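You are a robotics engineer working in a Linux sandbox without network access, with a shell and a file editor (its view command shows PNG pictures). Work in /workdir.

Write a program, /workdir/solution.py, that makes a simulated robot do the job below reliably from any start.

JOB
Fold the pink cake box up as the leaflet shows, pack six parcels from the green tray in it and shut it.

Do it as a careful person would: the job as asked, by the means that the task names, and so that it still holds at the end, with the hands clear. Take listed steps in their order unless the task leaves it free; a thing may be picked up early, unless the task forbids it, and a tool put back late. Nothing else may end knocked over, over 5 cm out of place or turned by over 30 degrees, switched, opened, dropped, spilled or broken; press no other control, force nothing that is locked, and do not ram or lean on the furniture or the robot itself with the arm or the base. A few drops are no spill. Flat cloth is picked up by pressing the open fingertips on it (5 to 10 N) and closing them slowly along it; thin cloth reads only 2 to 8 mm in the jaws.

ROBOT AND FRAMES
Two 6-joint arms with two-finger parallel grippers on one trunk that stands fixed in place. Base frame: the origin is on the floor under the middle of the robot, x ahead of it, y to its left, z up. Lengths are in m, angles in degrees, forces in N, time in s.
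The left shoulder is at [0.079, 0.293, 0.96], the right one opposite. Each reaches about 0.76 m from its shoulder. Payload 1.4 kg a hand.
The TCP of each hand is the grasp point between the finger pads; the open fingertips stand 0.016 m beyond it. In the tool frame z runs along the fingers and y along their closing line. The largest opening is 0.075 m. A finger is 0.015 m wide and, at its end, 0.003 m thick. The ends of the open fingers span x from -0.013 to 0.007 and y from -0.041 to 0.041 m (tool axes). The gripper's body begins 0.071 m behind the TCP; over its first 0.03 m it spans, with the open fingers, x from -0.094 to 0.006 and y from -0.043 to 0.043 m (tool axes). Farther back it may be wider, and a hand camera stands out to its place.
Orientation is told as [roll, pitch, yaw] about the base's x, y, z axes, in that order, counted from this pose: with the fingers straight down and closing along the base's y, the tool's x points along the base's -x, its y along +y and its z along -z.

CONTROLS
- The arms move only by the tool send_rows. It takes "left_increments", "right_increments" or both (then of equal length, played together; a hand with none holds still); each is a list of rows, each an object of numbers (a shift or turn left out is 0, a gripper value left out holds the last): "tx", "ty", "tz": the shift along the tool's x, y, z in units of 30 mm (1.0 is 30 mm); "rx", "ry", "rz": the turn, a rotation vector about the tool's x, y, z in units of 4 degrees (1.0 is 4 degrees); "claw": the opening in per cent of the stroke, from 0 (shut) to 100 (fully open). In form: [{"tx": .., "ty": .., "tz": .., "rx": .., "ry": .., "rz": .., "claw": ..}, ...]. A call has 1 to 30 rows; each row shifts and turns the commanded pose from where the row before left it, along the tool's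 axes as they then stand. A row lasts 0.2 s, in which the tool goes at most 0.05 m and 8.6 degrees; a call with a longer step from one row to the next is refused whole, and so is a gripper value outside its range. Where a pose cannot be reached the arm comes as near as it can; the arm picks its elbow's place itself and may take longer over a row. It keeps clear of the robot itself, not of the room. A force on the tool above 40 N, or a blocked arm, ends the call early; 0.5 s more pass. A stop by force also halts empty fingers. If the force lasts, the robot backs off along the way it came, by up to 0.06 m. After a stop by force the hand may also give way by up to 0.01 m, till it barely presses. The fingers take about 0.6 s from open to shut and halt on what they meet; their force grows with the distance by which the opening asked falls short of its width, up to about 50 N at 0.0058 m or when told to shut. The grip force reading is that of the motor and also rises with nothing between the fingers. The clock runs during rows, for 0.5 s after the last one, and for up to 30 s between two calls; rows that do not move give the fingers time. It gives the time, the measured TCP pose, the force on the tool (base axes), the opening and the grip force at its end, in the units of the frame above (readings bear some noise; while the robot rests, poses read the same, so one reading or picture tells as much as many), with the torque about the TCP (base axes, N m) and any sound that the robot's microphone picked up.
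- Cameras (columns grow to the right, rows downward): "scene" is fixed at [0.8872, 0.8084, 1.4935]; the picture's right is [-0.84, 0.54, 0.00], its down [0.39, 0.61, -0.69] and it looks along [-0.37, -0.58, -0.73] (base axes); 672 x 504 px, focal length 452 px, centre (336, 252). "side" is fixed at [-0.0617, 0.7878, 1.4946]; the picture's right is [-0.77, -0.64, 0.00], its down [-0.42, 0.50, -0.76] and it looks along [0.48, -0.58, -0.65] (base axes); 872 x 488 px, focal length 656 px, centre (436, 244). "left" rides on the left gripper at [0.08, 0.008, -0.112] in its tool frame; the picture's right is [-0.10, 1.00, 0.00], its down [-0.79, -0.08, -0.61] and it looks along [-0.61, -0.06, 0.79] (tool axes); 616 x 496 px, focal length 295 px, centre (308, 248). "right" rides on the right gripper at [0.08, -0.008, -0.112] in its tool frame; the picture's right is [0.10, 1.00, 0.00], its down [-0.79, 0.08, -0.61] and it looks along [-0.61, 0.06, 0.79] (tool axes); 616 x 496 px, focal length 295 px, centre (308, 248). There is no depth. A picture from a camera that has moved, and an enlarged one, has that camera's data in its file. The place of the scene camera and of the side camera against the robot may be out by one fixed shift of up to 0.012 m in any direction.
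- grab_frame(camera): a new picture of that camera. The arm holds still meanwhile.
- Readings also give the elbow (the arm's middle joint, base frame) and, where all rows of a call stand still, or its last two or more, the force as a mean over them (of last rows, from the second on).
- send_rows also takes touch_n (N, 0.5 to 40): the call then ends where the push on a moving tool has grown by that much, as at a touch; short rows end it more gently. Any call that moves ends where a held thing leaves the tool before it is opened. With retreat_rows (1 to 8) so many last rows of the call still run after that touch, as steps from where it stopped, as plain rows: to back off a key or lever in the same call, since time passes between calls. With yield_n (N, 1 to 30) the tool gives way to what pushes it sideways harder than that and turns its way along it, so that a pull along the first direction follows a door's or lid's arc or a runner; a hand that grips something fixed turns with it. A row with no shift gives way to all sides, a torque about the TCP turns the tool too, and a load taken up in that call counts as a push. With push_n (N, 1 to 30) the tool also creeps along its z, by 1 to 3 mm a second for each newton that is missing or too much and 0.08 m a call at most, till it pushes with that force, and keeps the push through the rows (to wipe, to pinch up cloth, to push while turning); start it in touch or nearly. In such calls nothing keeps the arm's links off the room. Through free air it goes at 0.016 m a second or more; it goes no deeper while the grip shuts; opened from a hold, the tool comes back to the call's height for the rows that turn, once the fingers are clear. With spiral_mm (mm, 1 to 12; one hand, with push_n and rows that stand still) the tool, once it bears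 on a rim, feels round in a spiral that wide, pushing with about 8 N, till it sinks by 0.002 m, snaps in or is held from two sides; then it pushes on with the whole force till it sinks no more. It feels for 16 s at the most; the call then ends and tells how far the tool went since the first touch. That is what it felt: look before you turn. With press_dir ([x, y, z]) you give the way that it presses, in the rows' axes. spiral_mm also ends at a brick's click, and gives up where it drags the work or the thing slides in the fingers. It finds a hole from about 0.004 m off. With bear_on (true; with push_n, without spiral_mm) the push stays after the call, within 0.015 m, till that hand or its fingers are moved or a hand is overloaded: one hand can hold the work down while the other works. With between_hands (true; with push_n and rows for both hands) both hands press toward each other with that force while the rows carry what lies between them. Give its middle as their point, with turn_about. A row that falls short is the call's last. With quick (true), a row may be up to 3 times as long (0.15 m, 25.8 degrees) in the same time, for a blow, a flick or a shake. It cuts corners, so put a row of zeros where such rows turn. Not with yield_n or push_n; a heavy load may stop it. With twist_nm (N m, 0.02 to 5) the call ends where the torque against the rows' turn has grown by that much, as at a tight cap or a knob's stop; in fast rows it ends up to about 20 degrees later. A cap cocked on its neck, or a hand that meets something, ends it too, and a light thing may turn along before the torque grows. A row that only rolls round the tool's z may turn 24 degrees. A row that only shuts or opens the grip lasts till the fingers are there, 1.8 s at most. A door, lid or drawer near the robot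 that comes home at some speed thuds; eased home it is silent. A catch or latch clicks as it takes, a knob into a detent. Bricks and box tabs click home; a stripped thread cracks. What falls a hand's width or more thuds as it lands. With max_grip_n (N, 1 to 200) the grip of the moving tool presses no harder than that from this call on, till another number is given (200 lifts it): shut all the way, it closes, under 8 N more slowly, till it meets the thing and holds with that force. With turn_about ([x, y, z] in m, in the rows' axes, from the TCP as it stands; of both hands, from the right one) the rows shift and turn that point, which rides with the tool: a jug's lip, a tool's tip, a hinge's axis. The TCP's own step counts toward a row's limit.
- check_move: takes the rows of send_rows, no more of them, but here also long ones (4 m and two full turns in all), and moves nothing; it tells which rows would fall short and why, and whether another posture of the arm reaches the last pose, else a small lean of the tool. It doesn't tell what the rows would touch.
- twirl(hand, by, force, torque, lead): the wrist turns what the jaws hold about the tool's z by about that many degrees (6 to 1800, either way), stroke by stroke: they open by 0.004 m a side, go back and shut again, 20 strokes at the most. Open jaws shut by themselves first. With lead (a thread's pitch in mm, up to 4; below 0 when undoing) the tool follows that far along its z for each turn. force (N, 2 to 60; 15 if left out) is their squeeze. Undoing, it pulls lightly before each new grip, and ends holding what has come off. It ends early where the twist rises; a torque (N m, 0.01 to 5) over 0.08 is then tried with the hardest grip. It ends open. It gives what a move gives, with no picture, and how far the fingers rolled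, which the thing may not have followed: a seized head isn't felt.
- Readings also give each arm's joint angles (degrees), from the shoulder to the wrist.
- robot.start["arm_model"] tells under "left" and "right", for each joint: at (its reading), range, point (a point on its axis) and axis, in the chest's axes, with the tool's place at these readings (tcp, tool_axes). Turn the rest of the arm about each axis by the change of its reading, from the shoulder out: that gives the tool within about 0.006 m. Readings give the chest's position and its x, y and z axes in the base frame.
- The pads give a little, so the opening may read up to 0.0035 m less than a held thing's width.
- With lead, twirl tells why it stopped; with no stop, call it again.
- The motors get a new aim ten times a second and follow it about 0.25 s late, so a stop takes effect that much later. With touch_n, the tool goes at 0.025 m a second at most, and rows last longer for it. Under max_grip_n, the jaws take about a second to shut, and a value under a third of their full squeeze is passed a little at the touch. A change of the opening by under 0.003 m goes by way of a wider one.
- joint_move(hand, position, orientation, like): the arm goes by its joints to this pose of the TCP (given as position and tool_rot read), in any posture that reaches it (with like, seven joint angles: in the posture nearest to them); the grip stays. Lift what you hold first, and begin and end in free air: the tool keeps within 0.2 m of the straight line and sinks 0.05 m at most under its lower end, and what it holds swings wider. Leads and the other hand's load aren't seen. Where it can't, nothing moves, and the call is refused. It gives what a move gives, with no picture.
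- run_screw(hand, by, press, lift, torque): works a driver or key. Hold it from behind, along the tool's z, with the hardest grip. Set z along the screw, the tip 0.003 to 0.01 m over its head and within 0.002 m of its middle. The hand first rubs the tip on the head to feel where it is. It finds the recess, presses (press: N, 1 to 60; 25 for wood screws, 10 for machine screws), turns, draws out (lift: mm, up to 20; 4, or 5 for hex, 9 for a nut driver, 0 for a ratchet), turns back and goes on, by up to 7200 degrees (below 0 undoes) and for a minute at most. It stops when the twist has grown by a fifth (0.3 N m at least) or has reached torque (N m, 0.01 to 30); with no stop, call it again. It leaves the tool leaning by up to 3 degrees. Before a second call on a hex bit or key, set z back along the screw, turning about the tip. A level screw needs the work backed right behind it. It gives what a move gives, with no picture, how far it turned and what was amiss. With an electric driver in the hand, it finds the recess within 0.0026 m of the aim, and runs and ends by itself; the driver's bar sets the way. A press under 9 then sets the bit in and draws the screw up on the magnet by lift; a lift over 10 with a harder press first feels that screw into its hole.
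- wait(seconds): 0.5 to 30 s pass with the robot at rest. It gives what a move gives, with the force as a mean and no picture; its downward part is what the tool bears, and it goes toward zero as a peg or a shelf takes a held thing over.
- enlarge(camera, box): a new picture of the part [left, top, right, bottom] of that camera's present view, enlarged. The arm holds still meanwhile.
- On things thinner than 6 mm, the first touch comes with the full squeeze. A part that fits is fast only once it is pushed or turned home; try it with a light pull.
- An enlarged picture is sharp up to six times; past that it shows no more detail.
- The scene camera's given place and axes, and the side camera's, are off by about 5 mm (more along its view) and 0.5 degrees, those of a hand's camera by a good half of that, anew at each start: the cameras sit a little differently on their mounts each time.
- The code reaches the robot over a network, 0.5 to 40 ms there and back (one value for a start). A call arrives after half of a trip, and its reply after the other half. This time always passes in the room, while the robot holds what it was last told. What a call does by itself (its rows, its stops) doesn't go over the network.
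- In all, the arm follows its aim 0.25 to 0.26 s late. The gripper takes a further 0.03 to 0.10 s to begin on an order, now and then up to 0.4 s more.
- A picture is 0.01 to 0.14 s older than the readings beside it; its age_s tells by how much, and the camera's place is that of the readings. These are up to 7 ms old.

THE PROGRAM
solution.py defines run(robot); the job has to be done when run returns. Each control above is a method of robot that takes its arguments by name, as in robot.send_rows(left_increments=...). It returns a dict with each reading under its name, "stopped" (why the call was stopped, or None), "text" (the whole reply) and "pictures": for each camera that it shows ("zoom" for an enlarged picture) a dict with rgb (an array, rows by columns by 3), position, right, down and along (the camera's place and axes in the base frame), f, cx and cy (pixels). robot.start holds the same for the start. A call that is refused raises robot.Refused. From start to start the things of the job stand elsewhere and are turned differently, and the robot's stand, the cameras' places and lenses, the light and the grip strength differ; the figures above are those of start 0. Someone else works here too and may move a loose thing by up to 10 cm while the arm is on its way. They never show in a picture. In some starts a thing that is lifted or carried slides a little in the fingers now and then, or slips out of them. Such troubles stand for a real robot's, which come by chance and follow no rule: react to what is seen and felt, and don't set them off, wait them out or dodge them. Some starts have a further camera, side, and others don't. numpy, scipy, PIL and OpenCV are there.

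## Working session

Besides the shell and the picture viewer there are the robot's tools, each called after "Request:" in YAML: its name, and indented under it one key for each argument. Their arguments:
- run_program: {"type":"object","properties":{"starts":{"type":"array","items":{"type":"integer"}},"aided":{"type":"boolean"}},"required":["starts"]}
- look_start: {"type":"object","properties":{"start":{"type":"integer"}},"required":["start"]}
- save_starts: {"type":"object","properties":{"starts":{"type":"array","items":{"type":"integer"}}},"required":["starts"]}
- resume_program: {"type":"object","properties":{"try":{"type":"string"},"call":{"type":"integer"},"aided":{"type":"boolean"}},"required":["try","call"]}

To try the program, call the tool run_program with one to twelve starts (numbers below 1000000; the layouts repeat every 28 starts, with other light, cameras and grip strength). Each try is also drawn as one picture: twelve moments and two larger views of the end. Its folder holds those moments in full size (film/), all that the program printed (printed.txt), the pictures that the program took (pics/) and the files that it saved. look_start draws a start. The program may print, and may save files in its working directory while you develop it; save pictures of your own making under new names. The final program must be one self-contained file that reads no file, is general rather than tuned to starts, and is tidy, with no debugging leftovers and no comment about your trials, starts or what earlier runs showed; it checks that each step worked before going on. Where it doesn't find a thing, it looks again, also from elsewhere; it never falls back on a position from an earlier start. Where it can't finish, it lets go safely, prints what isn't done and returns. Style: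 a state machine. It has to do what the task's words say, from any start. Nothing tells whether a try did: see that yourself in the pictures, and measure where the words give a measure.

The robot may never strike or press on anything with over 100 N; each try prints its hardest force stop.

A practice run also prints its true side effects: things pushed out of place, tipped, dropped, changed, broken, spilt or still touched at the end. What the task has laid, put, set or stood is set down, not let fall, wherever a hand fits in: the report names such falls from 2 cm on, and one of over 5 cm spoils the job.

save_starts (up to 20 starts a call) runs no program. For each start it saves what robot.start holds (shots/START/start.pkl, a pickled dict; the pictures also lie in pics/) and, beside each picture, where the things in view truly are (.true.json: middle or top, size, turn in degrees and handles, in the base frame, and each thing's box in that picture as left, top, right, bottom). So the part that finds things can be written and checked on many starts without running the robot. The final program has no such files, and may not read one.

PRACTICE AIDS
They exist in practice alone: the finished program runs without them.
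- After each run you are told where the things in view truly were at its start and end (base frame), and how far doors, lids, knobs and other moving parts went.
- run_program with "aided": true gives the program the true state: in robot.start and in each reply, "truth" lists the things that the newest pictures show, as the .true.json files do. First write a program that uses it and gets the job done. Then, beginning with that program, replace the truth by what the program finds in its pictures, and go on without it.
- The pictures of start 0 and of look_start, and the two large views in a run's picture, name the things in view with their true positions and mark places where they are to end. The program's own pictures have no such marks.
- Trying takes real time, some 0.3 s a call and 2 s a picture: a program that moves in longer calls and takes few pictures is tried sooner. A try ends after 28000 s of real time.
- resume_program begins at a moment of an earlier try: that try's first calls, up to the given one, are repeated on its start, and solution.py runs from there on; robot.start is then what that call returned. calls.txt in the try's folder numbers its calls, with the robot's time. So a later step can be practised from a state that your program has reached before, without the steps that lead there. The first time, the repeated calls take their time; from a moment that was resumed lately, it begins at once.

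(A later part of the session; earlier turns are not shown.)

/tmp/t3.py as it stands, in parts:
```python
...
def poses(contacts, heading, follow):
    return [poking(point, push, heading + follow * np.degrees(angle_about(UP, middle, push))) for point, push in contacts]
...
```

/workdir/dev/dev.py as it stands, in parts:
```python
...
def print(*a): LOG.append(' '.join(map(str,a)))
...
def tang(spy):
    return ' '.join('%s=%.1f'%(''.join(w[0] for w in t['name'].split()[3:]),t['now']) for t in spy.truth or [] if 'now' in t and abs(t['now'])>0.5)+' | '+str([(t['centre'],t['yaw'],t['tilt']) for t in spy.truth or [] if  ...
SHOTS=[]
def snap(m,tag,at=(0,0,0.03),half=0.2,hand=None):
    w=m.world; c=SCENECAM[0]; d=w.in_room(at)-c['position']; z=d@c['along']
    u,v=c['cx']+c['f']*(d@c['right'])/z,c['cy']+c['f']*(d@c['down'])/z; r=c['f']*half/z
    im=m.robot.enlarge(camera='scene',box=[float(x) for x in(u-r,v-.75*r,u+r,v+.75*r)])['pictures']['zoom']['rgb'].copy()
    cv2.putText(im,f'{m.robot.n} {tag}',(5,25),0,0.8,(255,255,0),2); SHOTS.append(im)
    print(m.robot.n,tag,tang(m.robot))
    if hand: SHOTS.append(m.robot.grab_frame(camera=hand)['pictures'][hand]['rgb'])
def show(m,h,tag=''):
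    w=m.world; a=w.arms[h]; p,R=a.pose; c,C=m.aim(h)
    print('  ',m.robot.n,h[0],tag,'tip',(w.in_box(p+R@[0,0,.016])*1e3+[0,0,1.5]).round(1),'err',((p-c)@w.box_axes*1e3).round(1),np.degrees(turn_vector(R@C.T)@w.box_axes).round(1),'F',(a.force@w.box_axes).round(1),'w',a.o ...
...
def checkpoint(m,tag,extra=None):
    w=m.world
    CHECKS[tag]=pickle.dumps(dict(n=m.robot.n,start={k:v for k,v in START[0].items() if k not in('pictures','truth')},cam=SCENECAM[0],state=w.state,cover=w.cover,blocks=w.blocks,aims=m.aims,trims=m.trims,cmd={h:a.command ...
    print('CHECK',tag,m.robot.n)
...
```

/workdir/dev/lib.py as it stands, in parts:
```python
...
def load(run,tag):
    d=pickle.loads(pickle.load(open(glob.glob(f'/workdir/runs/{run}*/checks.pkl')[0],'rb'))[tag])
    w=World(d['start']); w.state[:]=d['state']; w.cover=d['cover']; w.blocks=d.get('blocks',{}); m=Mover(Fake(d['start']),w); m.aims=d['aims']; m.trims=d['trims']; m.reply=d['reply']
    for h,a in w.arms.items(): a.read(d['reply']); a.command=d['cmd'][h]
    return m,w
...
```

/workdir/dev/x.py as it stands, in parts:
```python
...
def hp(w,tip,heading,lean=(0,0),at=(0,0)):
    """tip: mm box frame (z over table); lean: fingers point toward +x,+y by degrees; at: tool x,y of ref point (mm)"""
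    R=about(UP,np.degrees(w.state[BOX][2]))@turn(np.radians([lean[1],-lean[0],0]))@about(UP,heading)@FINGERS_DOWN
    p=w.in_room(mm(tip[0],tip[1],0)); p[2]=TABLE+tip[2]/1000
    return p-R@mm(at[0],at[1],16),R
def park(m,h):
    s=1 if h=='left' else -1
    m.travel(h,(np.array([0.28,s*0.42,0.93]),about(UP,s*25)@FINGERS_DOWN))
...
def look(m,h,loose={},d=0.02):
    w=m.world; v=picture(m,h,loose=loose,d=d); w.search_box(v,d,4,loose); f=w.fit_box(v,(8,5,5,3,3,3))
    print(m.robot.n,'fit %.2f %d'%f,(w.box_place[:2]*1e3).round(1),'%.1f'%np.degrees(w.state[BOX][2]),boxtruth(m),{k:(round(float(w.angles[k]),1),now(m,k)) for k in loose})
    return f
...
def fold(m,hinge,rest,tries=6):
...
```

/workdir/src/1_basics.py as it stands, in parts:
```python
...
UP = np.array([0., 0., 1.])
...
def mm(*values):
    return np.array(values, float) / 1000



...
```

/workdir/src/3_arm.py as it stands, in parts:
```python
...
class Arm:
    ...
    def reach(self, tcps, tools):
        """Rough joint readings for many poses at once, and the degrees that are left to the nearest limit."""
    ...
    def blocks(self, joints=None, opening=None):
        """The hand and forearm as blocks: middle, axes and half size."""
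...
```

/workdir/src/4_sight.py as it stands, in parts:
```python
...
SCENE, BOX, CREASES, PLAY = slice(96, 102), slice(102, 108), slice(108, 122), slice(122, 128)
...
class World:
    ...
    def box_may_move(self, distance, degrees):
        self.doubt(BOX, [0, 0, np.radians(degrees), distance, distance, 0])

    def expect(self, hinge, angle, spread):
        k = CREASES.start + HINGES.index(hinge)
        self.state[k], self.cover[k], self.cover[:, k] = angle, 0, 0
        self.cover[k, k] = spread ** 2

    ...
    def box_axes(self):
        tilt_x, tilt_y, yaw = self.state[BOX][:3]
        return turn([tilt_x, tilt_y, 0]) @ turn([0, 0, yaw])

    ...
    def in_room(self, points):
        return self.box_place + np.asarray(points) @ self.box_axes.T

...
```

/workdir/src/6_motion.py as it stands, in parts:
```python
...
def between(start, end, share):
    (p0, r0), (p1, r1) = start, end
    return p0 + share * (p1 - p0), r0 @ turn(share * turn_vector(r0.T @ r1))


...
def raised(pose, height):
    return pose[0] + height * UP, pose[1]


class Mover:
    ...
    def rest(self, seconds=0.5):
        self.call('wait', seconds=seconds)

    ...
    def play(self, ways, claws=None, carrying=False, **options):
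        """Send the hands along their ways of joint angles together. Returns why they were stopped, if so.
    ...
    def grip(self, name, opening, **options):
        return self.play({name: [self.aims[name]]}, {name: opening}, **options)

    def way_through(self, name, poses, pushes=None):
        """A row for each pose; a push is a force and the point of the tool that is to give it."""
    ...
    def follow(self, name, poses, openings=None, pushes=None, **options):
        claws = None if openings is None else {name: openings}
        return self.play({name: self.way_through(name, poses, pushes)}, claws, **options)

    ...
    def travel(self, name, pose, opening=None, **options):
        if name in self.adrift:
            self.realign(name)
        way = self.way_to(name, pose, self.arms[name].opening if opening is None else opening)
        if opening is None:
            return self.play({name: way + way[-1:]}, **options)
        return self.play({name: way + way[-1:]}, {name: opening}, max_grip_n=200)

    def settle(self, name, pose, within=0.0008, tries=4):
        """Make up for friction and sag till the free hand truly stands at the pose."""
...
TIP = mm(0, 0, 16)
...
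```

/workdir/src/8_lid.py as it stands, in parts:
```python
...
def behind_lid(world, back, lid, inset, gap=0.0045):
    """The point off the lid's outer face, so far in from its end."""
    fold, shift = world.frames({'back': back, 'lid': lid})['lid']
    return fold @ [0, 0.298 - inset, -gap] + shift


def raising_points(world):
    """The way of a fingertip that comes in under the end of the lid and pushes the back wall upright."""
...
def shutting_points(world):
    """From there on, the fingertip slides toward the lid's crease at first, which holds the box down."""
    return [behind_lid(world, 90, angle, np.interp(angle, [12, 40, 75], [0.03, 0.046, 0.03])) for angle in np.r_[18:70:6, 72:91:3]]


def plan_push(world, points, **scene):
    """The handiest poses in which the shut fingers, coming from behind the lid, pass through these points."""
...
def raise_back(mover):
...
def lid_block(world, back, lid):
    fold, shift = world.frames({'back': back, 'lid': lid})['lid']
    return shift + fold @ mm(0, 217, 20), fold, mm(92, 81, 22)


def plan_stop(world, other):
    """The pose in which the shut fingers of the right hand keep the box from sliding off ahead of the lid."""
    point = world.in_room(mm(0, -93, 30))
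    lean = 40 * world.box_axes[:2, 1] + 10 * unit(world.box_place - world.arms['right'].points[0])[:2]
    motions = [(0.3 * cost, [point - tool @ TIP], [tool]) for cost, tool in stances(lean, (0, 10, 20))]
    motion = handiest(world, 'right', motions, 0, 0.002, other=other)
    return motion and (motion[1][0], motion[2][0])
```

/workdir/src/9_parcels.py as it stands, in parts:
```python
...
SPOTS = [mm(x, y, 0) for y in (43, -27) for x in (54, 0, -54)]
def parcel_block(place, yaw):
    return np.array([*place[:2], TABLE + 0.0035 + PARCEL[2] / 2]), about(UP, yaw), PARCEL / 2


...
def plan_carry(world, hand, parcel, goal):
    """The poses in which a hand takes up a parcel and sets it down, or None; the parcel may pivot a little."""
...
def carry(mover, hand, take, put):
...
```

View /workdir/pics/shots0.png

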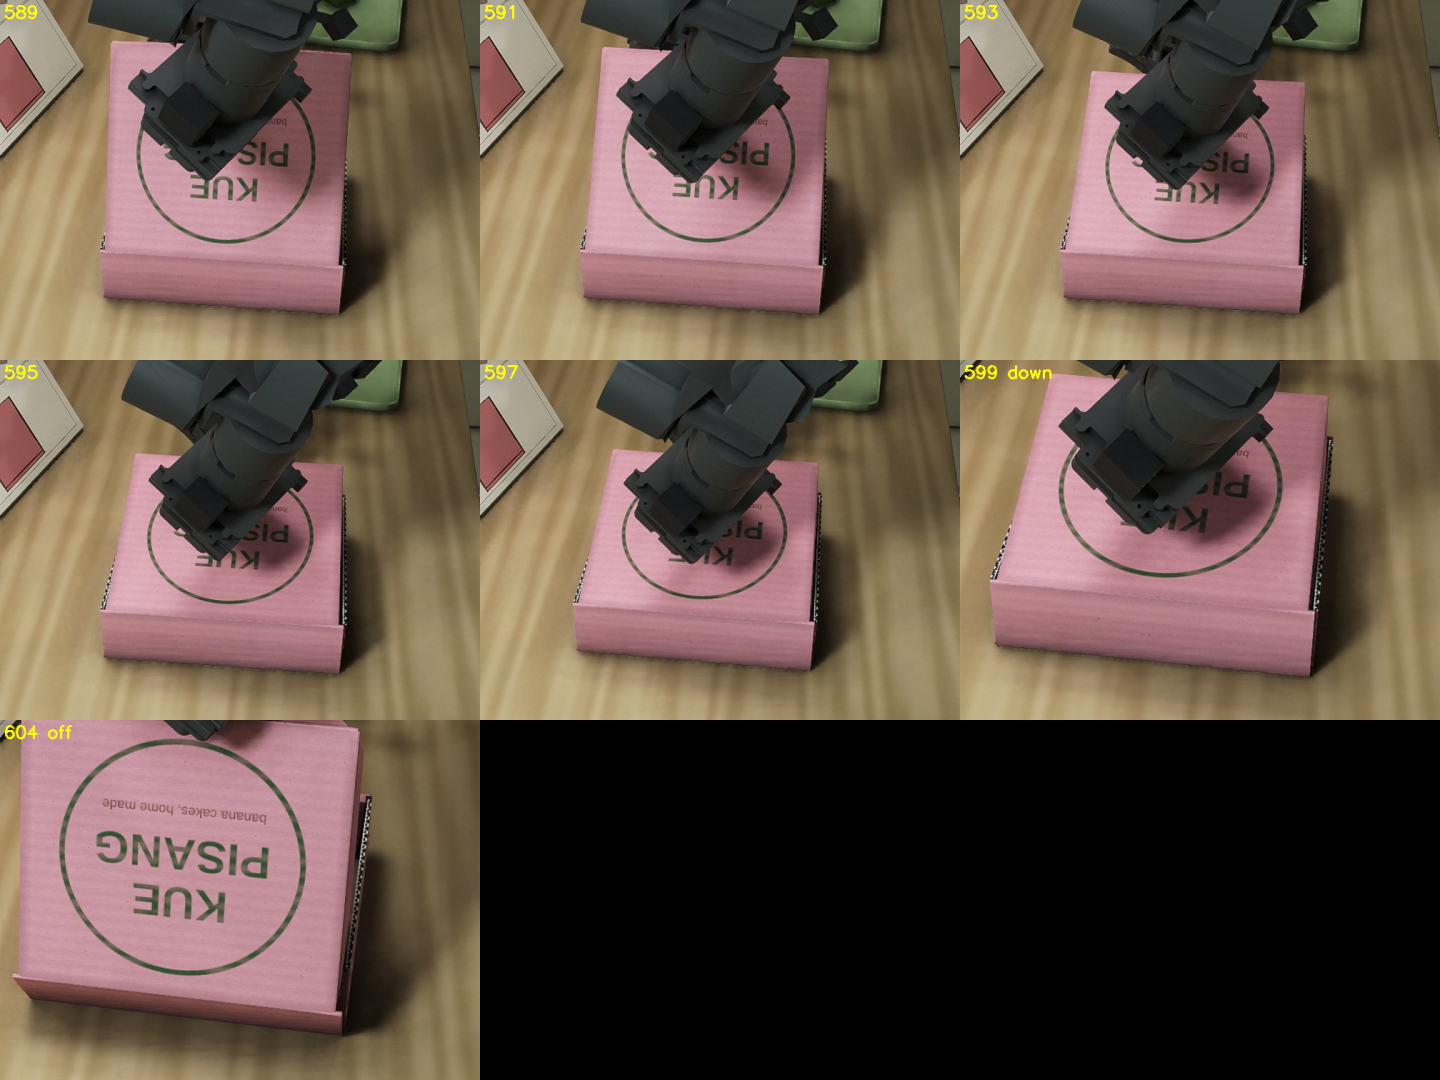

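```bash
cd /workdir
cat > dev/e21.py <<'E'
def experiment(m,extra):
    w=m.world; a=w.arms['left']; w.state[BOX][4]-=0.004
    n=len(raising_points(w)); poses=plan_push(w,raising_points(w)+shutting_points(w)); R=poses[0][1]
    stop=plan_stop(w,[lid_block(w,90,x) for x in (30,45,60)]+[b for p in poses[n::4]+poses[-1:] for b in a.blocks(a.reach(*p)[0],0)]); S=stop[1]
    off=(stop[0]-0.02*w.box_axes[:,1],stop[1]); m.travel('right',off,0.); m.follow('right',[between(off,stop,k) for k in(.4,.8,1,1)]); m.settle('right',stop,.002,2)
    m.travel('left',poses[0],0.)
    L=lambda x:(behind_lid(w,90,x,.035)-R@TIP,R); G=lambda y,z:(w.in_room(mm(0,y,z))-S@TIP,S)
    m.follow('left',poses[1:n+8]+[L(66)]*2); print(tang(m.robot))
    m.follow('right',[G(*p) for p in((-100,35),(-102,55),(-98,75),(-88,86),(-80,86),(-74,86),(-70,86),(-70,86))]); print(tang(m.robot)); show(m,'right')
    for xs in ((68,70,72),(74,76),(78,80)):
        m.play({'left':m.way_through('left',[L(x) for x in xs]),'right':m.way_through('right',[G(np.interp(x,[66,79],[-70,-76]),np.interp(x,[66,79],[86,60])) for x in xs])}); print(tang(m.robot)); show(m,'right')
    snap(m,'in',half=.15)
    m.follow('right',[G(*p) for p in((-85,62),(-100,66),(-120,75),(-145,90))]); print(tang(m.robot))
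    for xs in ((82,84,86),(88,90,90)): m.follow('left',[L(x) for x in xs]); print(tang(m.robot)); show(m,'left')
    snap(m,'down',half=.15)
    m.follow('left',[L(90)]*8,None,[(-8*UP,TIP)]); show(m,'left'); m.rest(8); print(tang(m.robot))
    m.follow('left',[raised(L(90),z) for z in (0,.005,.01,.02,.04,.07,.1,.13)]); m.rest(2); snap(m,'off',half=.15); m.rest(20); print(tang(m.robot))
E
./b e21 061_start18 packed
```

```text
resume call 580
```

Request:
resume_program:
  try: "061_start18"
  call: 580
  aided: true

```text
start 18: the program ran to its end; ended at 1190 s after 22 calls; force stops 0; side effects: cb parcel4 was dropped, not set down; parcel was let fall 6 cm into its place; picture: runs/063_start18/film.png
truly, at the start (base frame, m): pink cake box middle [0.433, 0.112, 0.721], turned 5.0 degrees; parcel middle [0.474, -0.32, 0.733], turned 89.0 degrees; pink cake box inside top [0.433, 0.114, 0.723], turned 5.0 degrees; parcel middle [0.481, -0.227, 0.733], turned 82.0 degrees; parcel middle [0.396, -0.315, 0.733], turned 84.0 degrees; parcel middle [0.403, -0.221, 0.733], turned 91.0 degrees; parcel middle [0.318, -0.309, 0.733], turned 88.0 degrees; parcel middle [0.325, -0.215, 0.733], turned 83.0 degrees; pink cake box left front ear middle [0.324, -0.01, 0.721], turned to -0.0 degrees (shut 90.0, open 0.0); pink cake box left side middle [0.315, 0.102, 0.721], turned to 0.0 degrees (shut 90.0, open 0.0); pink cake box front wall middle [0.443, 0.001, 0.721], turned to -0.0 degrees (shut 90.0, open 0.0); pink cake box wall top middle [0.445, -0.026, 0.721], turned to -0.0 degrees (shut 90.0, open 0.0); pink cake box inner wall middle [0.448, -0.054, 0.721], turned to -0.0 degrees (shut 90.0, open 0.0); pink cake box left back ear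 middle [0.305, 0.212, 0.721], turned to 0.0 degrees (shut 90.0, open 0.0); green tray middle [0.399, -0.268, 0.726], turned 86.0 degrees; pink cake box back wall middle [0.424, 0.223, 0.721], turned to -0.0 degrees (shut 90.0, open 0.0)
truly, at the end (base frame, m): pink cake box middle [0.428, 0.155, 0.721], turned 2.0 degrees; parcel middle [0.431, 0.19, 0.732], turned 94.0 degrees; pink cake box inside top [0.427, 0.156, 0.723], turned 2.0 degrees; parcel middle [0.375, 0.185, 0.732], turned 94.0 degrees; parcel middle [0.487, 0.116, 0.732], turned -87.0 degrees; parcel middle [0.431, 0.119, 0.732], turned 93.0 degrees; parcel middle [0.355, -0.278, 0.733], turned 131.0 degrees; parcel middle [0.481, -0.227, 0.733], turned 82.0 degrees; pink cake box wall top middle [0.43, 0.071, 0.771], turned to 83.5 degrees (shut 90.0, open 0.0); pink cake box lid flap middle [0.43, 0.08, 0.77], turned to 90.9 degrees (shut 90.0, open 0.0); pink cake box front wall middle [0.431, 0.068, 0.746], turned to 89.5 degrees (shut 90.0, open 0.0); pink cake box inner wall middle [0.43, 0.075, 0.747], turned to 95.6 degrees (shut 90.0, open 0.0); pink cake box lid middle [0.427, 0.163, 0.78], turned to 86.1 degrees (shut 90.0, open 0.0); pink cake box left lid wing middle [0.337, 0.154, 0.762], turned to 88.2 degrees (shut 90.0, open 0.0); pink cake box right lid wing middle [0.518, 0.161, 0.762], turned to 88.3 degrees (shut 90.0, open 0.0); pink cake box left side middle [0.333, 0.151, 0.746], turned to 89.5 degrees (shut 90.0, open 0.0)
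truly, parts that move: pink cake box left front ear turns from 90 (shut) to 0 (open) degrees: -0 at the start, -0 to 89.6 on the way, 89.6 at the end; pink cake box left side turns from 90 (shut) to 0 (open) degrees: 0 at the start, 0 to 89.5 on the way, 89.5 at the end; pink cake box front wall turns from 90 (shut) to 0 (open) degrees: -0 at the start, -0 to 89.5 on the way, 89.5 at the end; pink cake box wall top turns from 90 (shut) to 0 (open) degrees: -0 at the start, -0 to 83.5 on the way, 83.5 at the end; pink cake box inner wall turns from 90 (shut) to 0 (open) degrees: -0 at the start, -0 to 95.6 on the way, 95.6 at the end; pink cake box left back ear turns from 90 (shut) to 0 (open) degrees: 0 at the start, 0 to 89.5 on the way, 89.5 at the end; pink cake box back wall turns from 90 (shut) to 0 (open) degrees: -0 at the start, -0 to 40.2 on the way, 40.2 at the end; pink cake box left lid wing turns from 90 (shut) to 0 (open) degrees: 88.2 at the start, 88.2 to 88.2 on the way, 88.2 at the end
```

```bash
cd /workdir && W=200 ./p | grep -v "grip tip\|put tip"
```

```text
/workdir/runs/063_start18
wt=83.5 fw=89.5 iw=95.6 l=63.1 lf=92.5 rfe=89.6 llw=88.2 rlw=88.7 | [([0.428, 0.154, 0.721], 2.0, 0)]
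lf=103.8 l=63.0 wt=83.5 iw=95.6 fw=89.5 llw=88.2 rfe=89.6 rlw=88.7 | [([0.428, 0.154, 0.721], 2.0, 0)]
   588 r  tip [ -1.8 -71.6  89.2] err [-1.8 -1.6  1.6] [ 0.  -0.5  0.3] F [-4.5 -4.1  0.9] w 0.0 38.2
lf=104.3 wt=83.5 l=68.6 iw=95.6 fw=89.5 rfe=89.6 llw=88.2 rlw=88.7 | [([0.428, 0.154, 0.721], 2.0, 0)]
   589 r  tip [ -2.9 -75.1  76.5] err [-2.9 -2.2  1.2] [-0.7  0.2 -0.1] F [-0.5 -1.1  1.2] w 0.0 38.1
lf=105.5 wt=83.5 l=72.4 iw=95.6 fw=89.5 rfe=89.6 llw=88.2 rlw=88.7 | [([0.428, 0.154, 0.721], 2.0, 0)]
   590 r  tip [ -2.6 -76.3  68.1] err [-2.5 -1.5  0.8] [-0.9  0.4 -0.2] F [ 0.5 -0.6  0.4] w 0.0 38.7
lf=103.9 wt=83.5 l=77.0 iw=95.6 fw=89.5 rfe=89.6 llw=88.2 rlw=88.6 | [([0.428, 0.154, 0.721], 2.0, 0)]
   591 r  tip [ -2.9 -78.6  61.4] err [-3.  -2.4  0.1] [-1.   0.4 -0.5] F [-0.4 -1.4  1.7] w 0.0 38.2
592 in lf=103.9 wt=83.5 l=77.0 iw=95.6 fw=89.5 llw=88.2 rlw=88.6 ls=88.9 | [([0.428, 0.154, 0.721], 2.0, 0)]
l=77.3 lf=96.6 wt=83.5 iw=95.6 fw=89.4 llw=88.2 rlw=88.5 ls=88.9 | [([0.428, 0.154, 0.721], 2.0, 0)]
l=83.4 lf=95.0 wt=83.5 iw=95.6 fw=89.4 llw=88.2 rlw=88.3 ls=88.9 | [([0.428, 0.154, 0.721], 2.0, 0)]
   594 l  tip [ -2.7 -40.7  67. ] err [-2.5 -0.8  2.7] [-0.5  0.3 -0.6] F [-0.5 -0.2  3.1] w 0.0 38.7
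l=88.0 wt=83.5 lf=94.0 iw=95.6 fw=89.4 llw=88.2 ls=89.0 rlw=88.1 | [([0.428, 0.154, 0.721], 2.0, 0)]
   595 l  tip [ -2.5 -41.6  57.7] err [-2.3 -1.1  2.2] [-0.5  0.3 -0.7] F [-0.8  0.9  3.2] w 0.0 39.6
596 down l=88.0 wt=83.5 lf=94.0 iw=95.6 fw=89.4 lfe=89.6 llw=88.2 ls=89.0 | [([0.428, 0.154, 0.721], 2.0, 0)]
   597 l  tip [ -3.4 -36.   49.2] err [ 5.4 -5.1  7. ] [-2.2 -1.3 -0.4] F [ 0.9 -0.7  3.5] w 0.0 38.9
l=92.0 wt=83.5 lf=90.9 iw=95.6 fw=89.5 lfe=89.6 llw=88.2 ls=89.5 | [([0.427, 0.155, 0.721], 2.0, 0)]
601 off wt=83.5 lf=90.9 fw=89.5 iw=95.6 l=86.1 llw=88.2 rlw=88.3 ls=89.5 | [([0.428, 0.155, 0.721], 2.0, 0)]
wt=83.5 lf=90.9 fw=89.5 iw=95.6 l=86.1 llw=88.2 rlw=88.3 ls=89.5 | [([0.428, 0.155, 0.721], 2.0, 0)]
```

View /workdir/pics/shots0.png

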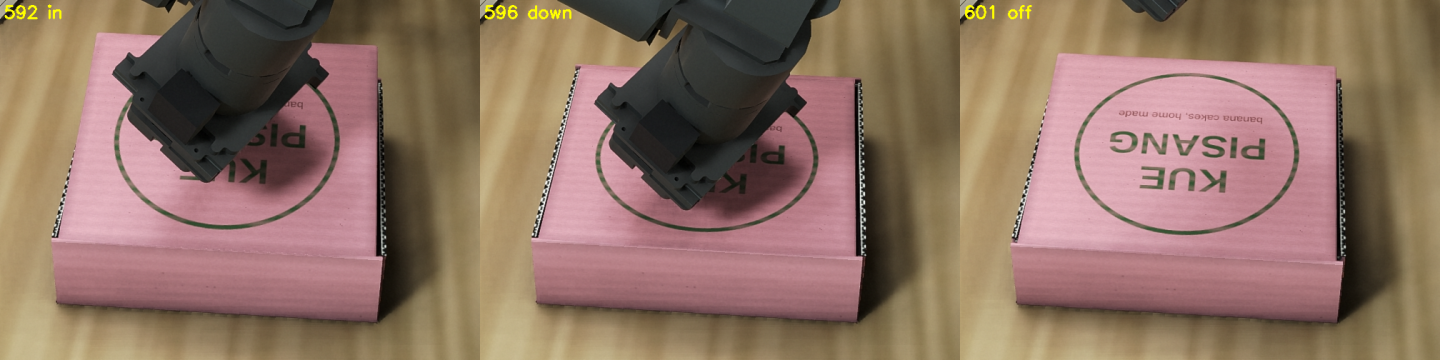

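```bash
cd /workdir && python3 - <<'E'
import pickle
L=pickle.load(open('runs/063_start18/log.pkl','rb'))
for n,k,a,r in L[-8:]:
    print(n,[l for l in r['text'].split('\n') if 'heard' in l])
print([t for t in L[-2][3].get('truth',[]) if 'lid' in t['name'] or 'back' in t['name']])
E
ls start0 start0/pics; python3 -c "
import json;print([ (t['name'],t.get('now'),{k:v for k,v in t.items() if k not in('name','centre','box','size','yaw','now')}) for t in json.load(open('shots/0/pics/000_scene.true.json'))][:20])" 2>&1 | cut -c1-1500; ls pics | head -50
```

```text
595 []
596 []
597 []
598 []
599 []
600 []
601 []
602 []
[{'name': 'pink cake box lid flap', 'centre': [0.43, 0.08, 0.77], 'handles': [[0.43, 0.079, 0.758]], 'moves': 'turns', 'axis': [1.0, 0.04, 0.0], 'pivot': [0.43, 0.082, 0.79], 'now': 90.9, 'shut_open': [90.0, 0.0]}, {'name': 'pink cake box lid', 'centre': [0.427, 0.163, 0.78], 'moves': 'turns', 'axis': [1.0, 0.04, 0.0], 'pivot': [0.424, 0.244, 0.77], 'now': 86.1, 'shut_open': [90.0, 0.0]}, {'name': 'pink cake box left lid wing', 'centre': [0.337, 0.154, 0.762], 'handles': [[0.337, 0.141, 0.749]], 'moves': 'turns', 'axis': [0.03, -0.99, 0.12], 'pivot': [0.337, 0.16, 0.78], 'now': 88.2, 'shut_open': [90.0, 0.0]}, {'name': 'pink cake box right lid wing', 'centre': [0.518, 0.161, 0.762], 'handles': [[0.519, 0.148, 0.749]], 'moves': 'turns', 'axis': [-0.03, 0.99, -0.12], 'pivot': [0.517, 0.166, 0.78], 'now': 88.3, 'shut_open': [90.0, 0.0]}]
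start0:
pics

start0/pics:
000_left.json
000_left.png
000_right.json
000_right.png
000_scene.json
000_scene.png
000_side.json
000_side.png
Traceback (most recent call last):
  File "<string>", line 2, in <module>
    import json;print([ (t['name'],t.get('now'),{k:v for k,v in t.items() if k not in('name','centre','box','size','yaw','now')}) for t in json.load(open('shots/0/pics/000_scene.true.json'))][:20])
                         ~^^^^^^^^
TypeError: string indices must be integers, not 'str'
a.png
g.png
rect.png
sheet0.png
sheet12.png
sheet24.png
shots0.png
```

```bash
cd /workdir
W=130 ./p 058 | grep -v "^  " ; cat > dev/e22.py <<'E'
def ptruth(m): return [(np.array(t['centre']),t['yaw']) for t in m.robot.truth or [] if t['name']=='parcel']
def shut(m):
    w=m.world; a=w.arms['left']
    n=len(raising_points(w)); poses=plan_push(w,raising_points(w)+shutting_points(w)); R=poses[0][1]
    stop=plan_stop(w,[lid_block(w,90,x) for x in (30,45,60)]+[b for p in poses[n::4]+poses[-1:] for b in a.blocks(a.reach(*p)[0],0)]); S=stop[1]
    off=(stop[0]-0.02*w.box_axes[:,1],stop[1]); m.travel('right',off,0.); m.follow('right',[between(off,stop,k) for k in(.4,.8,1,1)]); m.settle('right',stop,.002,2)
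    w.state[BOX][3:]-=0.004*w.box_axes[:,1]; poses=plan_push(w,raising_points(w)+shutting_points(w)); R=poses[0][1]
    m.travel('left',poses[0],0.)
    L=lambda x:(behind_lid(w,90,x,.035)-R@TIP,R); G=lambda y,z:(w.in_room(mm(0,y,z))-S@TIP,S)
    for part in (poses[1:n],poses[n:n+3],poses[n+3:n+6],poses[n+6:n+8]+[L(66)]*2): m.follow('left',part); print(tang(m.robot))
    snap(m,'66',half=.15)
    m.follow('right',[G(*p) for p in((-100,35),(-102,55),(-98,75),(-88,86),(-80,86),(-74,86),(-70,86),(-70,86))]); print(tang(m.robot)); show(m,'right')
    for xs in ((68,70,72,74,76),(78,80,81)):
        m.play({'left':m.way_through('left',[L(x) for x in xs]),'right':m.way_through('right',[G(np.interp(x,[66,79],[-70,-76]),np.interp(x,[66,79],[86,60])) for x in xs])}); print(tang(m.robot)); show(m,'right')
    m.follow('right',[G(*p) for p in((-85,62),(-100,66),(-120,75),(-145,90))])
    m.follow('left',[L(x) for x in (82,84,86,88,90,90)]); print(tang(m.robot)); show(m,'left')
    m.follow('left',[L(90)]*8,None,[(-6*UP,TIP)]); show(m,'left'); m.rest(10); print(tang(m.robot))
    m.follow('left',[raised(L(90),z) for z in (0,.005,.01,.02,.04,.07,.1,.13)]); m.rest(2); snap(m,'off',half=.15); m.rest(30); print(tang(m.robot))
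def experiment(m,extra):
    w=m.world; w.blocks.clear()
    if extra is None:
        for h,a in (('front',89.5),('rim',84),('inner',95.5)): w.expect(h,a,1)
        w.box_may_move(.02,3); look(m,'left',d=.03)
        m.travel('left',hp(w,(0,200,90),0),0.); m.rest(); look(m,'left')
        for h,rest,n in (('near wing',70,2),('far wing',70,2),('tuck',95,3)):
            fold(m,h,rest,n)
        SHOTS.clear(); raise_back(m); w.expect('back',41,2); park(m,'left')
        P=[(np.array([x-.004,y]),a) for x,y,a in ((.474,-.32,89),(.481,-.227,82),(.396,-.315,84),(.403,-.221,91),(.318,-.309,88),(.325,-.215,83))]
        for k,p in enumerate(P): w.blocks[k]=parcel_block(*p)
        for k,spot in zip((3,5,0,2),SPOTS[1:]):
            del w.blocks[k]; goal=(w.in_room(spot+mm(0,4,0)),np.degrees(w.state[BOX][2])+90)
            plan=plan_carry(w,'right',P[k],goal)
            if plan and not carry(m,'right',*plan): m.grip('right',.058,max_grip_n=200)
            w.blocks[k]=parcel_block(*goal)
        park(m,'right'); checkpoint(m,'packed',2)
    shut(m)
E
./b e22 057_start18 front
```

```text
/workdir/runs/058_start18
372 fit 0.64 160 [413.  160.2] 1.1 [([0.419, 0.157], 1.0)] {}
375 fit 0.72 254 [413.2 159.5] 1.2 [([0.419, 0.157], 1.0)] {}
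nip near wing s 231 p 0 f 1 inset 28 t 36
384 fit 0.96 123 [410.7 158.2] 0.7 [([0.419, 0.157], 1.0)] {'near wing': (25.9, 27.0)}
nip near wing s 231 p 0 f -1 inset 32 t 42
396 fit 0.75 118 [409.9 157.4] 1.0 [([0.419, 0.157], 1.0)] {'near wing': (62.7, 64.4)}
nip near wing s 231 p 0 f -1 inset 37 t 40
409 fit 0.85 149 [409.5 157.4] 1.3 [([0.418, 0.157], 1.0)] {'near wing': (77.3, 78.9)}
nip near wing s 231 p 0 f -1 inset 37 t 40
421 fit 0.82 148 [407.9 157.7] 1.4 [([0.417, 0.157], 1.0)] {'near wing': (86.8, 88.4)}
CHECK near wing 421
nip far wing s -231 p 0 f 1 inset 28 t 36
431 fit 0.75 154 [409.9 160.2] 1.5 [([0.418, 0.157], 1.0)] {'far wing': (25.9, 26.2)}
nip far wing s -231 p 0 f 1 inset 32 t 52
442 fit 0.48 110 [413.2 158.2] 1.5 [([0.42, 0.158], 1.0)] {'far wing': (56.1, 77.0)}
nip far wing s -231 p 0 f 1 inset 37 t 40
455 fit 0.68 155 [419.2 163.1] 1.5 [([0.426, 0.16], 1.0)] {'far wing': (85.1, 86.6)}
CHECK far wing 455
nip tuck s -30 p 0 f 1 inset 29 t 36
465 fit 0.48 233 [420.6 160.2] 1.3 [([0.427, 0.158], 1.0)] {'tuck': (30.5, None)}
nip tuck s -30 p 0 f 1 inset 35 t 52
476 fit 0.48 119 [420.2 159.3] 1.2 [([0.426, 0.158], 1.0)] {'tuck': (64.9, None)}
nip tuck s -30 p 0 f 1 inset 36 t 40
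488 fit 0.75 193 [421.7 163.5] 1.7 [([0.427, 0.161], 1.0)] {'tuck': (91.9, None)}
CHECK tuck 488
489 wings llw=88.2 lf=94.1 rlw=86.6 lbe=88.5 rbe=88.0 ls=88.9 rs=90.8 | [([0.427, 0.161, 0.722], 1.0, 0)]
resume call 371
```

Request:
resume_program:
  try: "057_start18"
  call: 371
  aided: true

```text
start 18: the program ran to its end; ended at 1087 s after 167 calls; force stops 0; side effects: cake box lid is still touched; picture: runs/064_start18/film.png
truly, at the start (base frame, m): pink cake box middle [0.433, 0.112, 0.721], turned 5.0 degrees; parcel middle [0.474, -0.32, 0.733], turned 89.0 degrees; pink cake box inside top [0.433, 0.114, 0.723], turned 5.0 degrees; parcel middle [0.481, -0.227, 0.733], turned 82.0 degrees; parcel middle [0.396, -0.315, 0.733], turned 84.0 degrees; parcel middle [0.403, -0.221, 0.733], turned 91.0 degrees; parcel middle [0.318, -0.309, 0.733], turned 88.0 degrees; parcel middle [0.325, -0.215, 0.733], turned 83.0 degrees; pink cake box left front ear middle [0.324, -0.01, 0.721], turned to -0.0 degrees (shut 90.0, open 0.0); pink cake box left side middle [0.315, 0.102, 0.721], turned to 0.0 degrees (shut 90.0, open 0.0); pink cake box front wall middle [0.443, 0.001, 0.721], turned to -0.0 degrees (shut 90.0, open 0.0); pink cake box wall top middle [0.445, -0.026, 0.721], turned to -0.0 degrees (shut 90.0, open 0.0); pink cake box inner wall middle [0.448, -0.054, 0.721], turned to -0.0 degrees (shut 90.0, open 0.0); pink cake box left back ear middle [0.305, 0.212, 0.721], turned to 0.0 degrees (shut 90.0, open 0.0); green tray middle [0.399, -0.268, 0.726], turned 86.0 degrees; pink cake box back wall middle [0.424, 0.223, 0.721], turned to -0.0 degrees (shut 90.0, open 0.0)
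truly, at the end (base frame, m): pink cake box middle [0.439, 0.102, 0.721], turned 4.0 degrees; parcel middle [0.44, 0.149, 0.732], turned 94.0 degrees; pink cake box inside top [0.439, 0.103, 0.723], turned 4.0 degrees; parcel middle [0.384, 0.06, 0.732], turned 93.0 degrees; parcel middle [0.499, 0.075, 0.732], turned -86.0 degrees; parcel middle [0.442, 0.084, 0.732], turned 94.0 degrees; parcel middle [0.318, -0.309, 0.733], turned 88.0 degrees; parcel middle [0.481, -0.227, 0.733], turned 82.0 degrees; pink cake box lid flap middle [0.439, 0.097, 0.889], turned to 92.9 degrees (shut 90.0, open 0.0); pink cake box wall top middle [0.445, 0.018, 0.771], turned to 80.6 degrees (shut 90.0, open 0.0); pink cake box front wall middle [0.445, 0.015, 0.746], turned to 89.5 degrees (shut 90.0, open 0.0); pink cake box inner wall middle [0.445, 0.022, 0.748], turned to 98.4 degrees (shut 90.0, open 0.0); pink cake box lid middle [0.435, 0.159, 0.835], turned to 55.2 degrees (shut 90.0, open 0.0); pink cake box left lid wing middle [0.327, 0.144, 0.834], turned to 18.0 degrees (shut 90.0, open 0.0); pink cake box left side middle [0.344, 0.095, 0.746], turned to 88.7 degrees (shut 90.0, open 0.0); pink cake box right lid wing middle [0.542, 0.158, 0.832], turned to 28.6 degrees (shut 90.0, open 0.0)
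truly, parts that move: pink cake box left front ear turns from 90 (shut) to 0 (open) degrees: -0 at the start, -0 to 90.8 on the way, 89.8 at the end; pink cake box left side turns from 90 (shut) to 0 (open) degrees: 0 at the start, 0 to 88.9 on the way, 88.7 at the end; pink cake box front wall turns from 90 (shut) to 0 (open) degrees: -0 at the start, -0 to 89.5 on the way, 89.5 at the end; pink cake box wall top turns from 90 (shut) to 0 (open) degrees: -0 at the start, -0 to 83.6 on the way, 80.6 at the end; pink cake box inner wall turns from 90 (shut) to 0 (open) degrees: -0 at the start, -0 to 98.5 on the way, 98.4 at the end; pink cake box left back ear turns from 90 (shut) to 0 (open) degrees: 0 at the start, 0 to 89.6 on the way, 89.6 at the end; pink cake box back wall turns from 90 (shut) to 0 (open) degrees: -0 at the start, -0.4 to 91 on the way, 91 at the end; pink cake box right side turns from 90 (shut) to 0 (open) degrees: 90.9 at the start, 90.1 to 90.9 on the way, 90.1 at the end
```

```bash
cd /workdir && W=200 ./p | grep -v "grip tip\|put tip\| l .* A "
```

```text
/workdir/runs/064_start18
372 fit 0.64 160 [413.3 160.1] 1.1 [([0.419, 0.157], 1.0)] {}
375 fit 0.72 254 [413.1 159.3] 1.2 [([0.419, 0.157], 1.0)] {}
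nip near wing s 231 p 0 f 1 inset 28 t 36
385 fit 0.95 122 [409.8 157.9] 1.0 [([0.418, 0.157], 1.0)] {'near wing': (14.6, 15.5)}
nip near wing s 231 p 0 f -1 inset 29 t 42
398 fit 0.78 129 [414.  154.4] 0.4 [([0.422, 0.155], 0.0)] {'near wing': (6.7, 30.9)}
nip far wing s -231 p 0 f 1 inset 28 t 36
407 fit 0.73 164 [412.3 155.6] 1.2 [([0.419, 0.153], 1.0)] {'far wing': (24.1, 26.6)}
nip far wing s -231 p 0 f 1 inset 32 t 52
419 fit 0.30 98 [413.4 154.6] 3.9 [([0.421, 0.154], 1.0)] {'far wing': (51.4, 75.3)}
nip tuck s 0 p 0 f 1 inset 29 t 36
429 fit 0.61 242 [415.1 157.6] 1.0 [([0.421, 0.156], 1.0)] {'tuck': (17.2, None)}
nip tuck s 0 p 0 f 1 inset 31 t 52
440 fit 0.66 116 [416.  155.5] 1.0 [([0.421, 0.156], 1.0)] {'tuck': (59.1, None)}
nip tuck s 0 p 0 f 1 inset 36 t 40
452 fit 0.69 181 [415.7 159.5] 1.0 [([0.421, 0.158], 1.0)] {'tuck': (90.4, None)}
(0, 10, 1) 46 [ 0.   -0.03  0.02] [ 0.25  0.32 -0.92]
lf=91.1 iw=95.6 wt=83.6 lfe=89.6 l=14.1 rs=90.8 ls=88.9 rlw=75.2 | [([0.423, 0.158, 0.721], 0.0, 0)]
lf=90.8 iw=95.6 wt=83.6 lfe=89.6 l=0.9 rs=90.8 ls=88.9 rlw=75.2 | [([0.421, 0.159, 0.721], 1.0, 0)]
iw=95.6 wt=83.6 lfe=89.6 lf=90.8 rs=90.8 ls=88.9 l=-0.8 rbe=88.1 | [([0.421, 0.159, 0.721], 1.0, 0)]
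[[-0.53, -0.8, 0.29], [-0.83, 0.41, -0.37], [0.18, -0.43, -0.88]]
lf=90.8 iw=95.5 wt=83.6 l=2.0 lfe=89.6 rs=90.8 ls=88.9 llw=30.8 | [([0.423, 0.158, 0.721], 0.0, 0)]
lf=90.8 iw=95.5 wt=83.6 l=11.6 lfe=89.6 rs=90.8 ls=88.9 llw=30.8 | [([0.423, 0.158, 0.721], 0.0, 0)]
lf=90.8 iw=95.5 wt=83.6 l=12.5 lfe=89.6 rs=90.8 ls=88.9 llw=30.8 | [([0.423, 0.158, 0.721], 0.0, 0)]
lf=90.8 iw=95.5 wt=83.6 l=13.8 lfe=89.6 rs=90.8 ls=88.9 llw=30.8 | [([0.423, 0.158, 0.721], 0.0, 0)]
lf=90.8 iw=95.5 wt=83.6 l=13.8 lfe=89.6 rs=90.8 ls=88.9 llw=30.8 | [([0.423, 0.158, 0.721], 0.0, 0)]
lf=90.8 iw=95.5 wt=83.6 l=2.2 lfe=89.6 rs=90.8 ls=88.9 llw=30.8 | [([0.423, 0.158, 0.721], 0.0, 0)]
CHECK packed 519
wt=83.6 iw=95.5 lf=90.8 l=13.8 lfe=89.6 llw=30.8 rlw=75.2 rs=90.8 | [([0.422, 0.154, 0.721], 0.0, 0)]
wt=83.6 iw=95.5 lf=90.8 l=29.9 lfe=89.6 llw=30.8 rlw=75.2 rs=90.8 | [([0.422, 0.154, 0.721], 0.0, 0)]
wt=83.5 iw=95.6 l=41.4 lf=90.8 lfe=90.8 llw=30.8 rlw=72.9 rs=90.1 | [([0.426, 0.15, 0.723], -2.0, 1)]
wt=82.4 iw=96.7 l=41.9 lf=90.8 lfe=90.6 llw=30.8 rlw=64.5 ls=88.9 | [([0.434, 0.138, 0.749], -3.0, 19)]
527 66 wt=82.4 iw=96.7 l=41.9 lf=90.8 lfe=90.6 llw=30.8 rlw=64.4 ls=88.9 | [([0.434, 0.138, 0.749], -3.0, 19)]
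l=43.5 lf=124.7 wt=80.6 iw=98.5 lfe=89.7 llw=30.8 ls=88.7 rlw=57.4 | [([0.438, 0.101, 0.721], 3.0, 0)]
   528 r  tip [  0.5 -76.8  82.4] err [ 0.5 -6.4 -4.7] [-1.9  0.5 -0.4] F [-4.7 -4.5 -0.3] w 0.0 35.9
l=55.5 lf=135.2 wt=80.6 iw=98.5 lfe=89.6 ls=88.7 llw=30.8 rlw=33.9 | [([0.438, 0.102, 0.721], 3.0, 0)]
   529 r  tip [ -0.5 -82.4  63.9] err [-0.4 -7.4 -3.2] [-2.1  1.5 -0.7] F [-0.4 -4.8  1.1] w 0.0 35.9
l=60.7 wt=80.6 lf=129.9 iw=98.5 lfe=89.6 ls=88.7 llw=24.9 rlw=25.4 | [([0.438, 0.104, 0.721], 4.0, 0)]
   530 r  tip [  0.3 -87.6  52.4] err [  0.3 -10.9  -8.4] [-3.3  1.8 -1.7] F [ 0.4 -5.6 -2.7] w 0.0 35.4
l=74.0 lf=93.3 wt=80.6 iw=98.5 lfe=89.9 bw=91.0 llw=8.0 ls=88.6 | [([0.439, 0.103, 0.721], 4.0, 0)]
   532 l  tip [  9.  -53.1  73.7] err [  8.7 -11.4  17.3] [-4.9 -2.4 -1.5] F [-2.7  5.8 16.4] w 0.0 39.5
   533 l  tip [  7.5 -53.1  72.3] err [ 13.6 -18.4  25.7] [-7.6 -3.7 -1.9] F [-3.5  7.2 21.2] w 0.0 39.0
l=74.0 lf=93.0 wt=80.6 iw=98.4 lfe=89.9 bw=91.0 llw=7.9 ls=88.6 | [([0.439, 0.102, 0.721], 4.0, 0)]
537 off lf=92.9 wt=80.6 iw=98.4 l=55.6 lfe=89.9 llw=17.9 ls=88.7 rlw=28.6 | [([0.439, 0.102, 0.721], 4.0, 0)]
lf=92.9 wt=80.6 iw=98.4 l=55.2 lfe=89.8 llw=18.0 ls=88.7 rlw=28.6 | [([0.439, 0.102, 0.721], 4.0, 0)]
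```

View /workdir/pics/shots0.png

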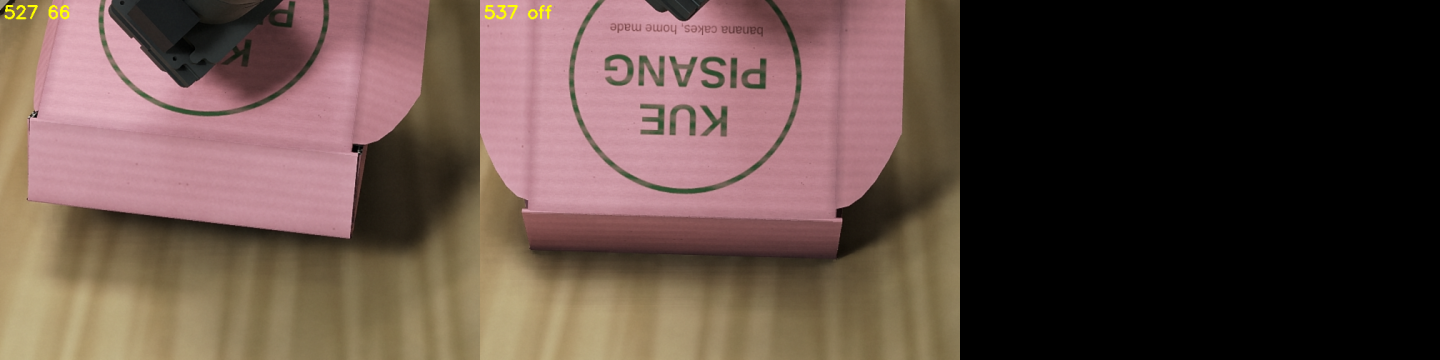

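```bash
cd /workdir
for r in 058 064; do W=130 ./p $r | sed -n '4,17p'; W=130 ./p $r | grep -A5 "nip tuck" | head -6; done
```

```text
nip near wing s 231 p 0 f 1 inset 28 t 36
   378 l touch A [-26.    0.8] [47.6 -1.4] t -2 F [ 2. 16.] w 0.0736 0.1 = 0.1
   379 l shut A [-24.7   0.4] [41.3 -1.5] t -2 F [ 4. 23.] w 0.066 10.5 = 0.6
   380 l 36/57 A [-27.5   0.3] [14.1 30.7] t 36 F [ 6. 16.] w 0.0515 0.1 = 27.0
384 fit 0.96 123 [410.7 158.2] 0.7 [([0.419, 0.157], 1.0)] {'near wing': (25.9, 27.0)}
nip near wing s 231 p 0 f -1 inset 32 t 42
   388 l touch A [-27.6   0.7] [46.2  2.8] t 2 F [ 2. 23.] w 0.0739 0.0 = 27.0
   389 l shut A [-25.8  -0.3] [38.2  1.4] t 1 F [ 3. 28.] w 0.064 7.6 = 27.0
   390 l 21/56 A [-29.1   0.7] [20.5 20.8] t 22 F [ 2. 24.] w 0.0535 8.3 = 65.7
   391 l 42/37 A [-31.6  -0.1] [-4.9 24.5] t 43 F [ 5. 18.] w 0.0363 0.1 = 107.0
   392 l held A [-30.7   0.3] [-9.3 19.8] t 42 F [ 0. 17.] w 0.029 0.0 = 116.4
396 fit 0.75 118 [409.9 157.4] 1.0 [([0.419, 0.157], 1.0)] {'near wing': (62.7, 64.4)}
nip near wing s 231 p 0 f -1 inset 37 t 40
   400 l touch A [-32.6   0.5] [41.3  2.4] t 2 F [ 3. 27.] w 0.0739 0.1 = 64.4
nip tuck s -30 p 0 f 1 inset 29 t 36
   459 l touch A [-28.2   0.3] [45.6 -2.4] t -2 F [ 1. 17.] w 0.0739 0.0 = None
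   460 l shut A [-27.9  -0.7] [37.4 -3.5] t -2 F [ 2. 23.] w 0.0653 10.7 = None
   461 l 36/56 A [-26.9   0.7] [15.1 32.3] t 37 F [ 3. 20.] w 0.0525 6.1 = None
465 fit 0.48 233 [420.6 160.2] 1.3 [([0.427, 0.158], 1.0)] {'tuck': (30.5, None)}
nip tuck s -30 p 0 f 1 inset 35 t 52
nip near wing s 231 p 0 f 1 inset 28 t 36
   379 l touch A [-26.7   0.4] [46.8 -1.6] t -2 F [ 2. 17.] w 0.0736 0.1 = 0.1
   380 l shut A [-26.7   0.2] [40.3 -1.6] t -2 F [ 6. 24.] w 0.067 10.5 = 0.5
   381 l 36/58 A [-30.6   0.1] [10.3 29.2] t 35 F [ 4. 18.] w 0.0502 0.1 = 15.5
385 fit 0.95 122 [409.8 157.9] 1.0 [([0.418, 0.157], 1.0)] {'near wing': (14.6, 15.5)}
nip near wing s 231 p 0 f -1 inset 29 t 42
   390 l touch A [-24.1   0.6] [49.8  2.2] t 1 F [ 3. 23.] w 0.0739 0.1 = 15.5
   391 l shut A [-23.3  -0.1] [40.7  1.3] t 1 F [ 3. 26.] w 0.064 8.8 = 15.7
   392 l 21/59 A [-24.2   1.1] [26.3 21.5] t 22 F [ 3. 19.] w 0.0545 5.3 = 44.5
   393 l 42/47 A [-23.8   0.1] [ 9.  30.3] t 43 F [ 8. 16.] w 0.0446 5.9 = 60.0
   394 l held A [-23.8   0.1] [ 9.  30.3] t 43 F [ 7. 16.] w 0.0446 5.7 = 60.0
398 fit 0.78 129 [414.  154.4] 0.4 [([0.422, 0.155], 0.0)] {'near wing': (6.7, 30.9)}
nip far wing s -231 p 0 f 1 inset 28 t 36
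   401 l touch A [-27.8   0.8] [45.4 -3.7] t -4 F [-6. 14.] w 0.0733 0.1 = 0.5
nip tuck s 0 p 0 f 1 inset 29 t 36
   423 l touch A [-28.7  -0.1] [44.8 -2.8] t -2 F [-0. 14.] w 0.0736 0.1 = None
   424 l shut A [-29.   -1.4] [39.2 -4.2] t -2 F [ 4. 25.] w 0.0683 10.4 = None
   425 l 36/59 A [-28.6  -0.4] [13.3 29.4] t 35 F [-0. 23.] w 0.0515 0.1 = None
429 fit 0.61 242 [415.1 157.6] 1.0 [([0.421, 0.156], 1.0)] {'tuck': (17.2, None)}
nip tuck s 0 p 0 f 1 inset 31 t 52
```

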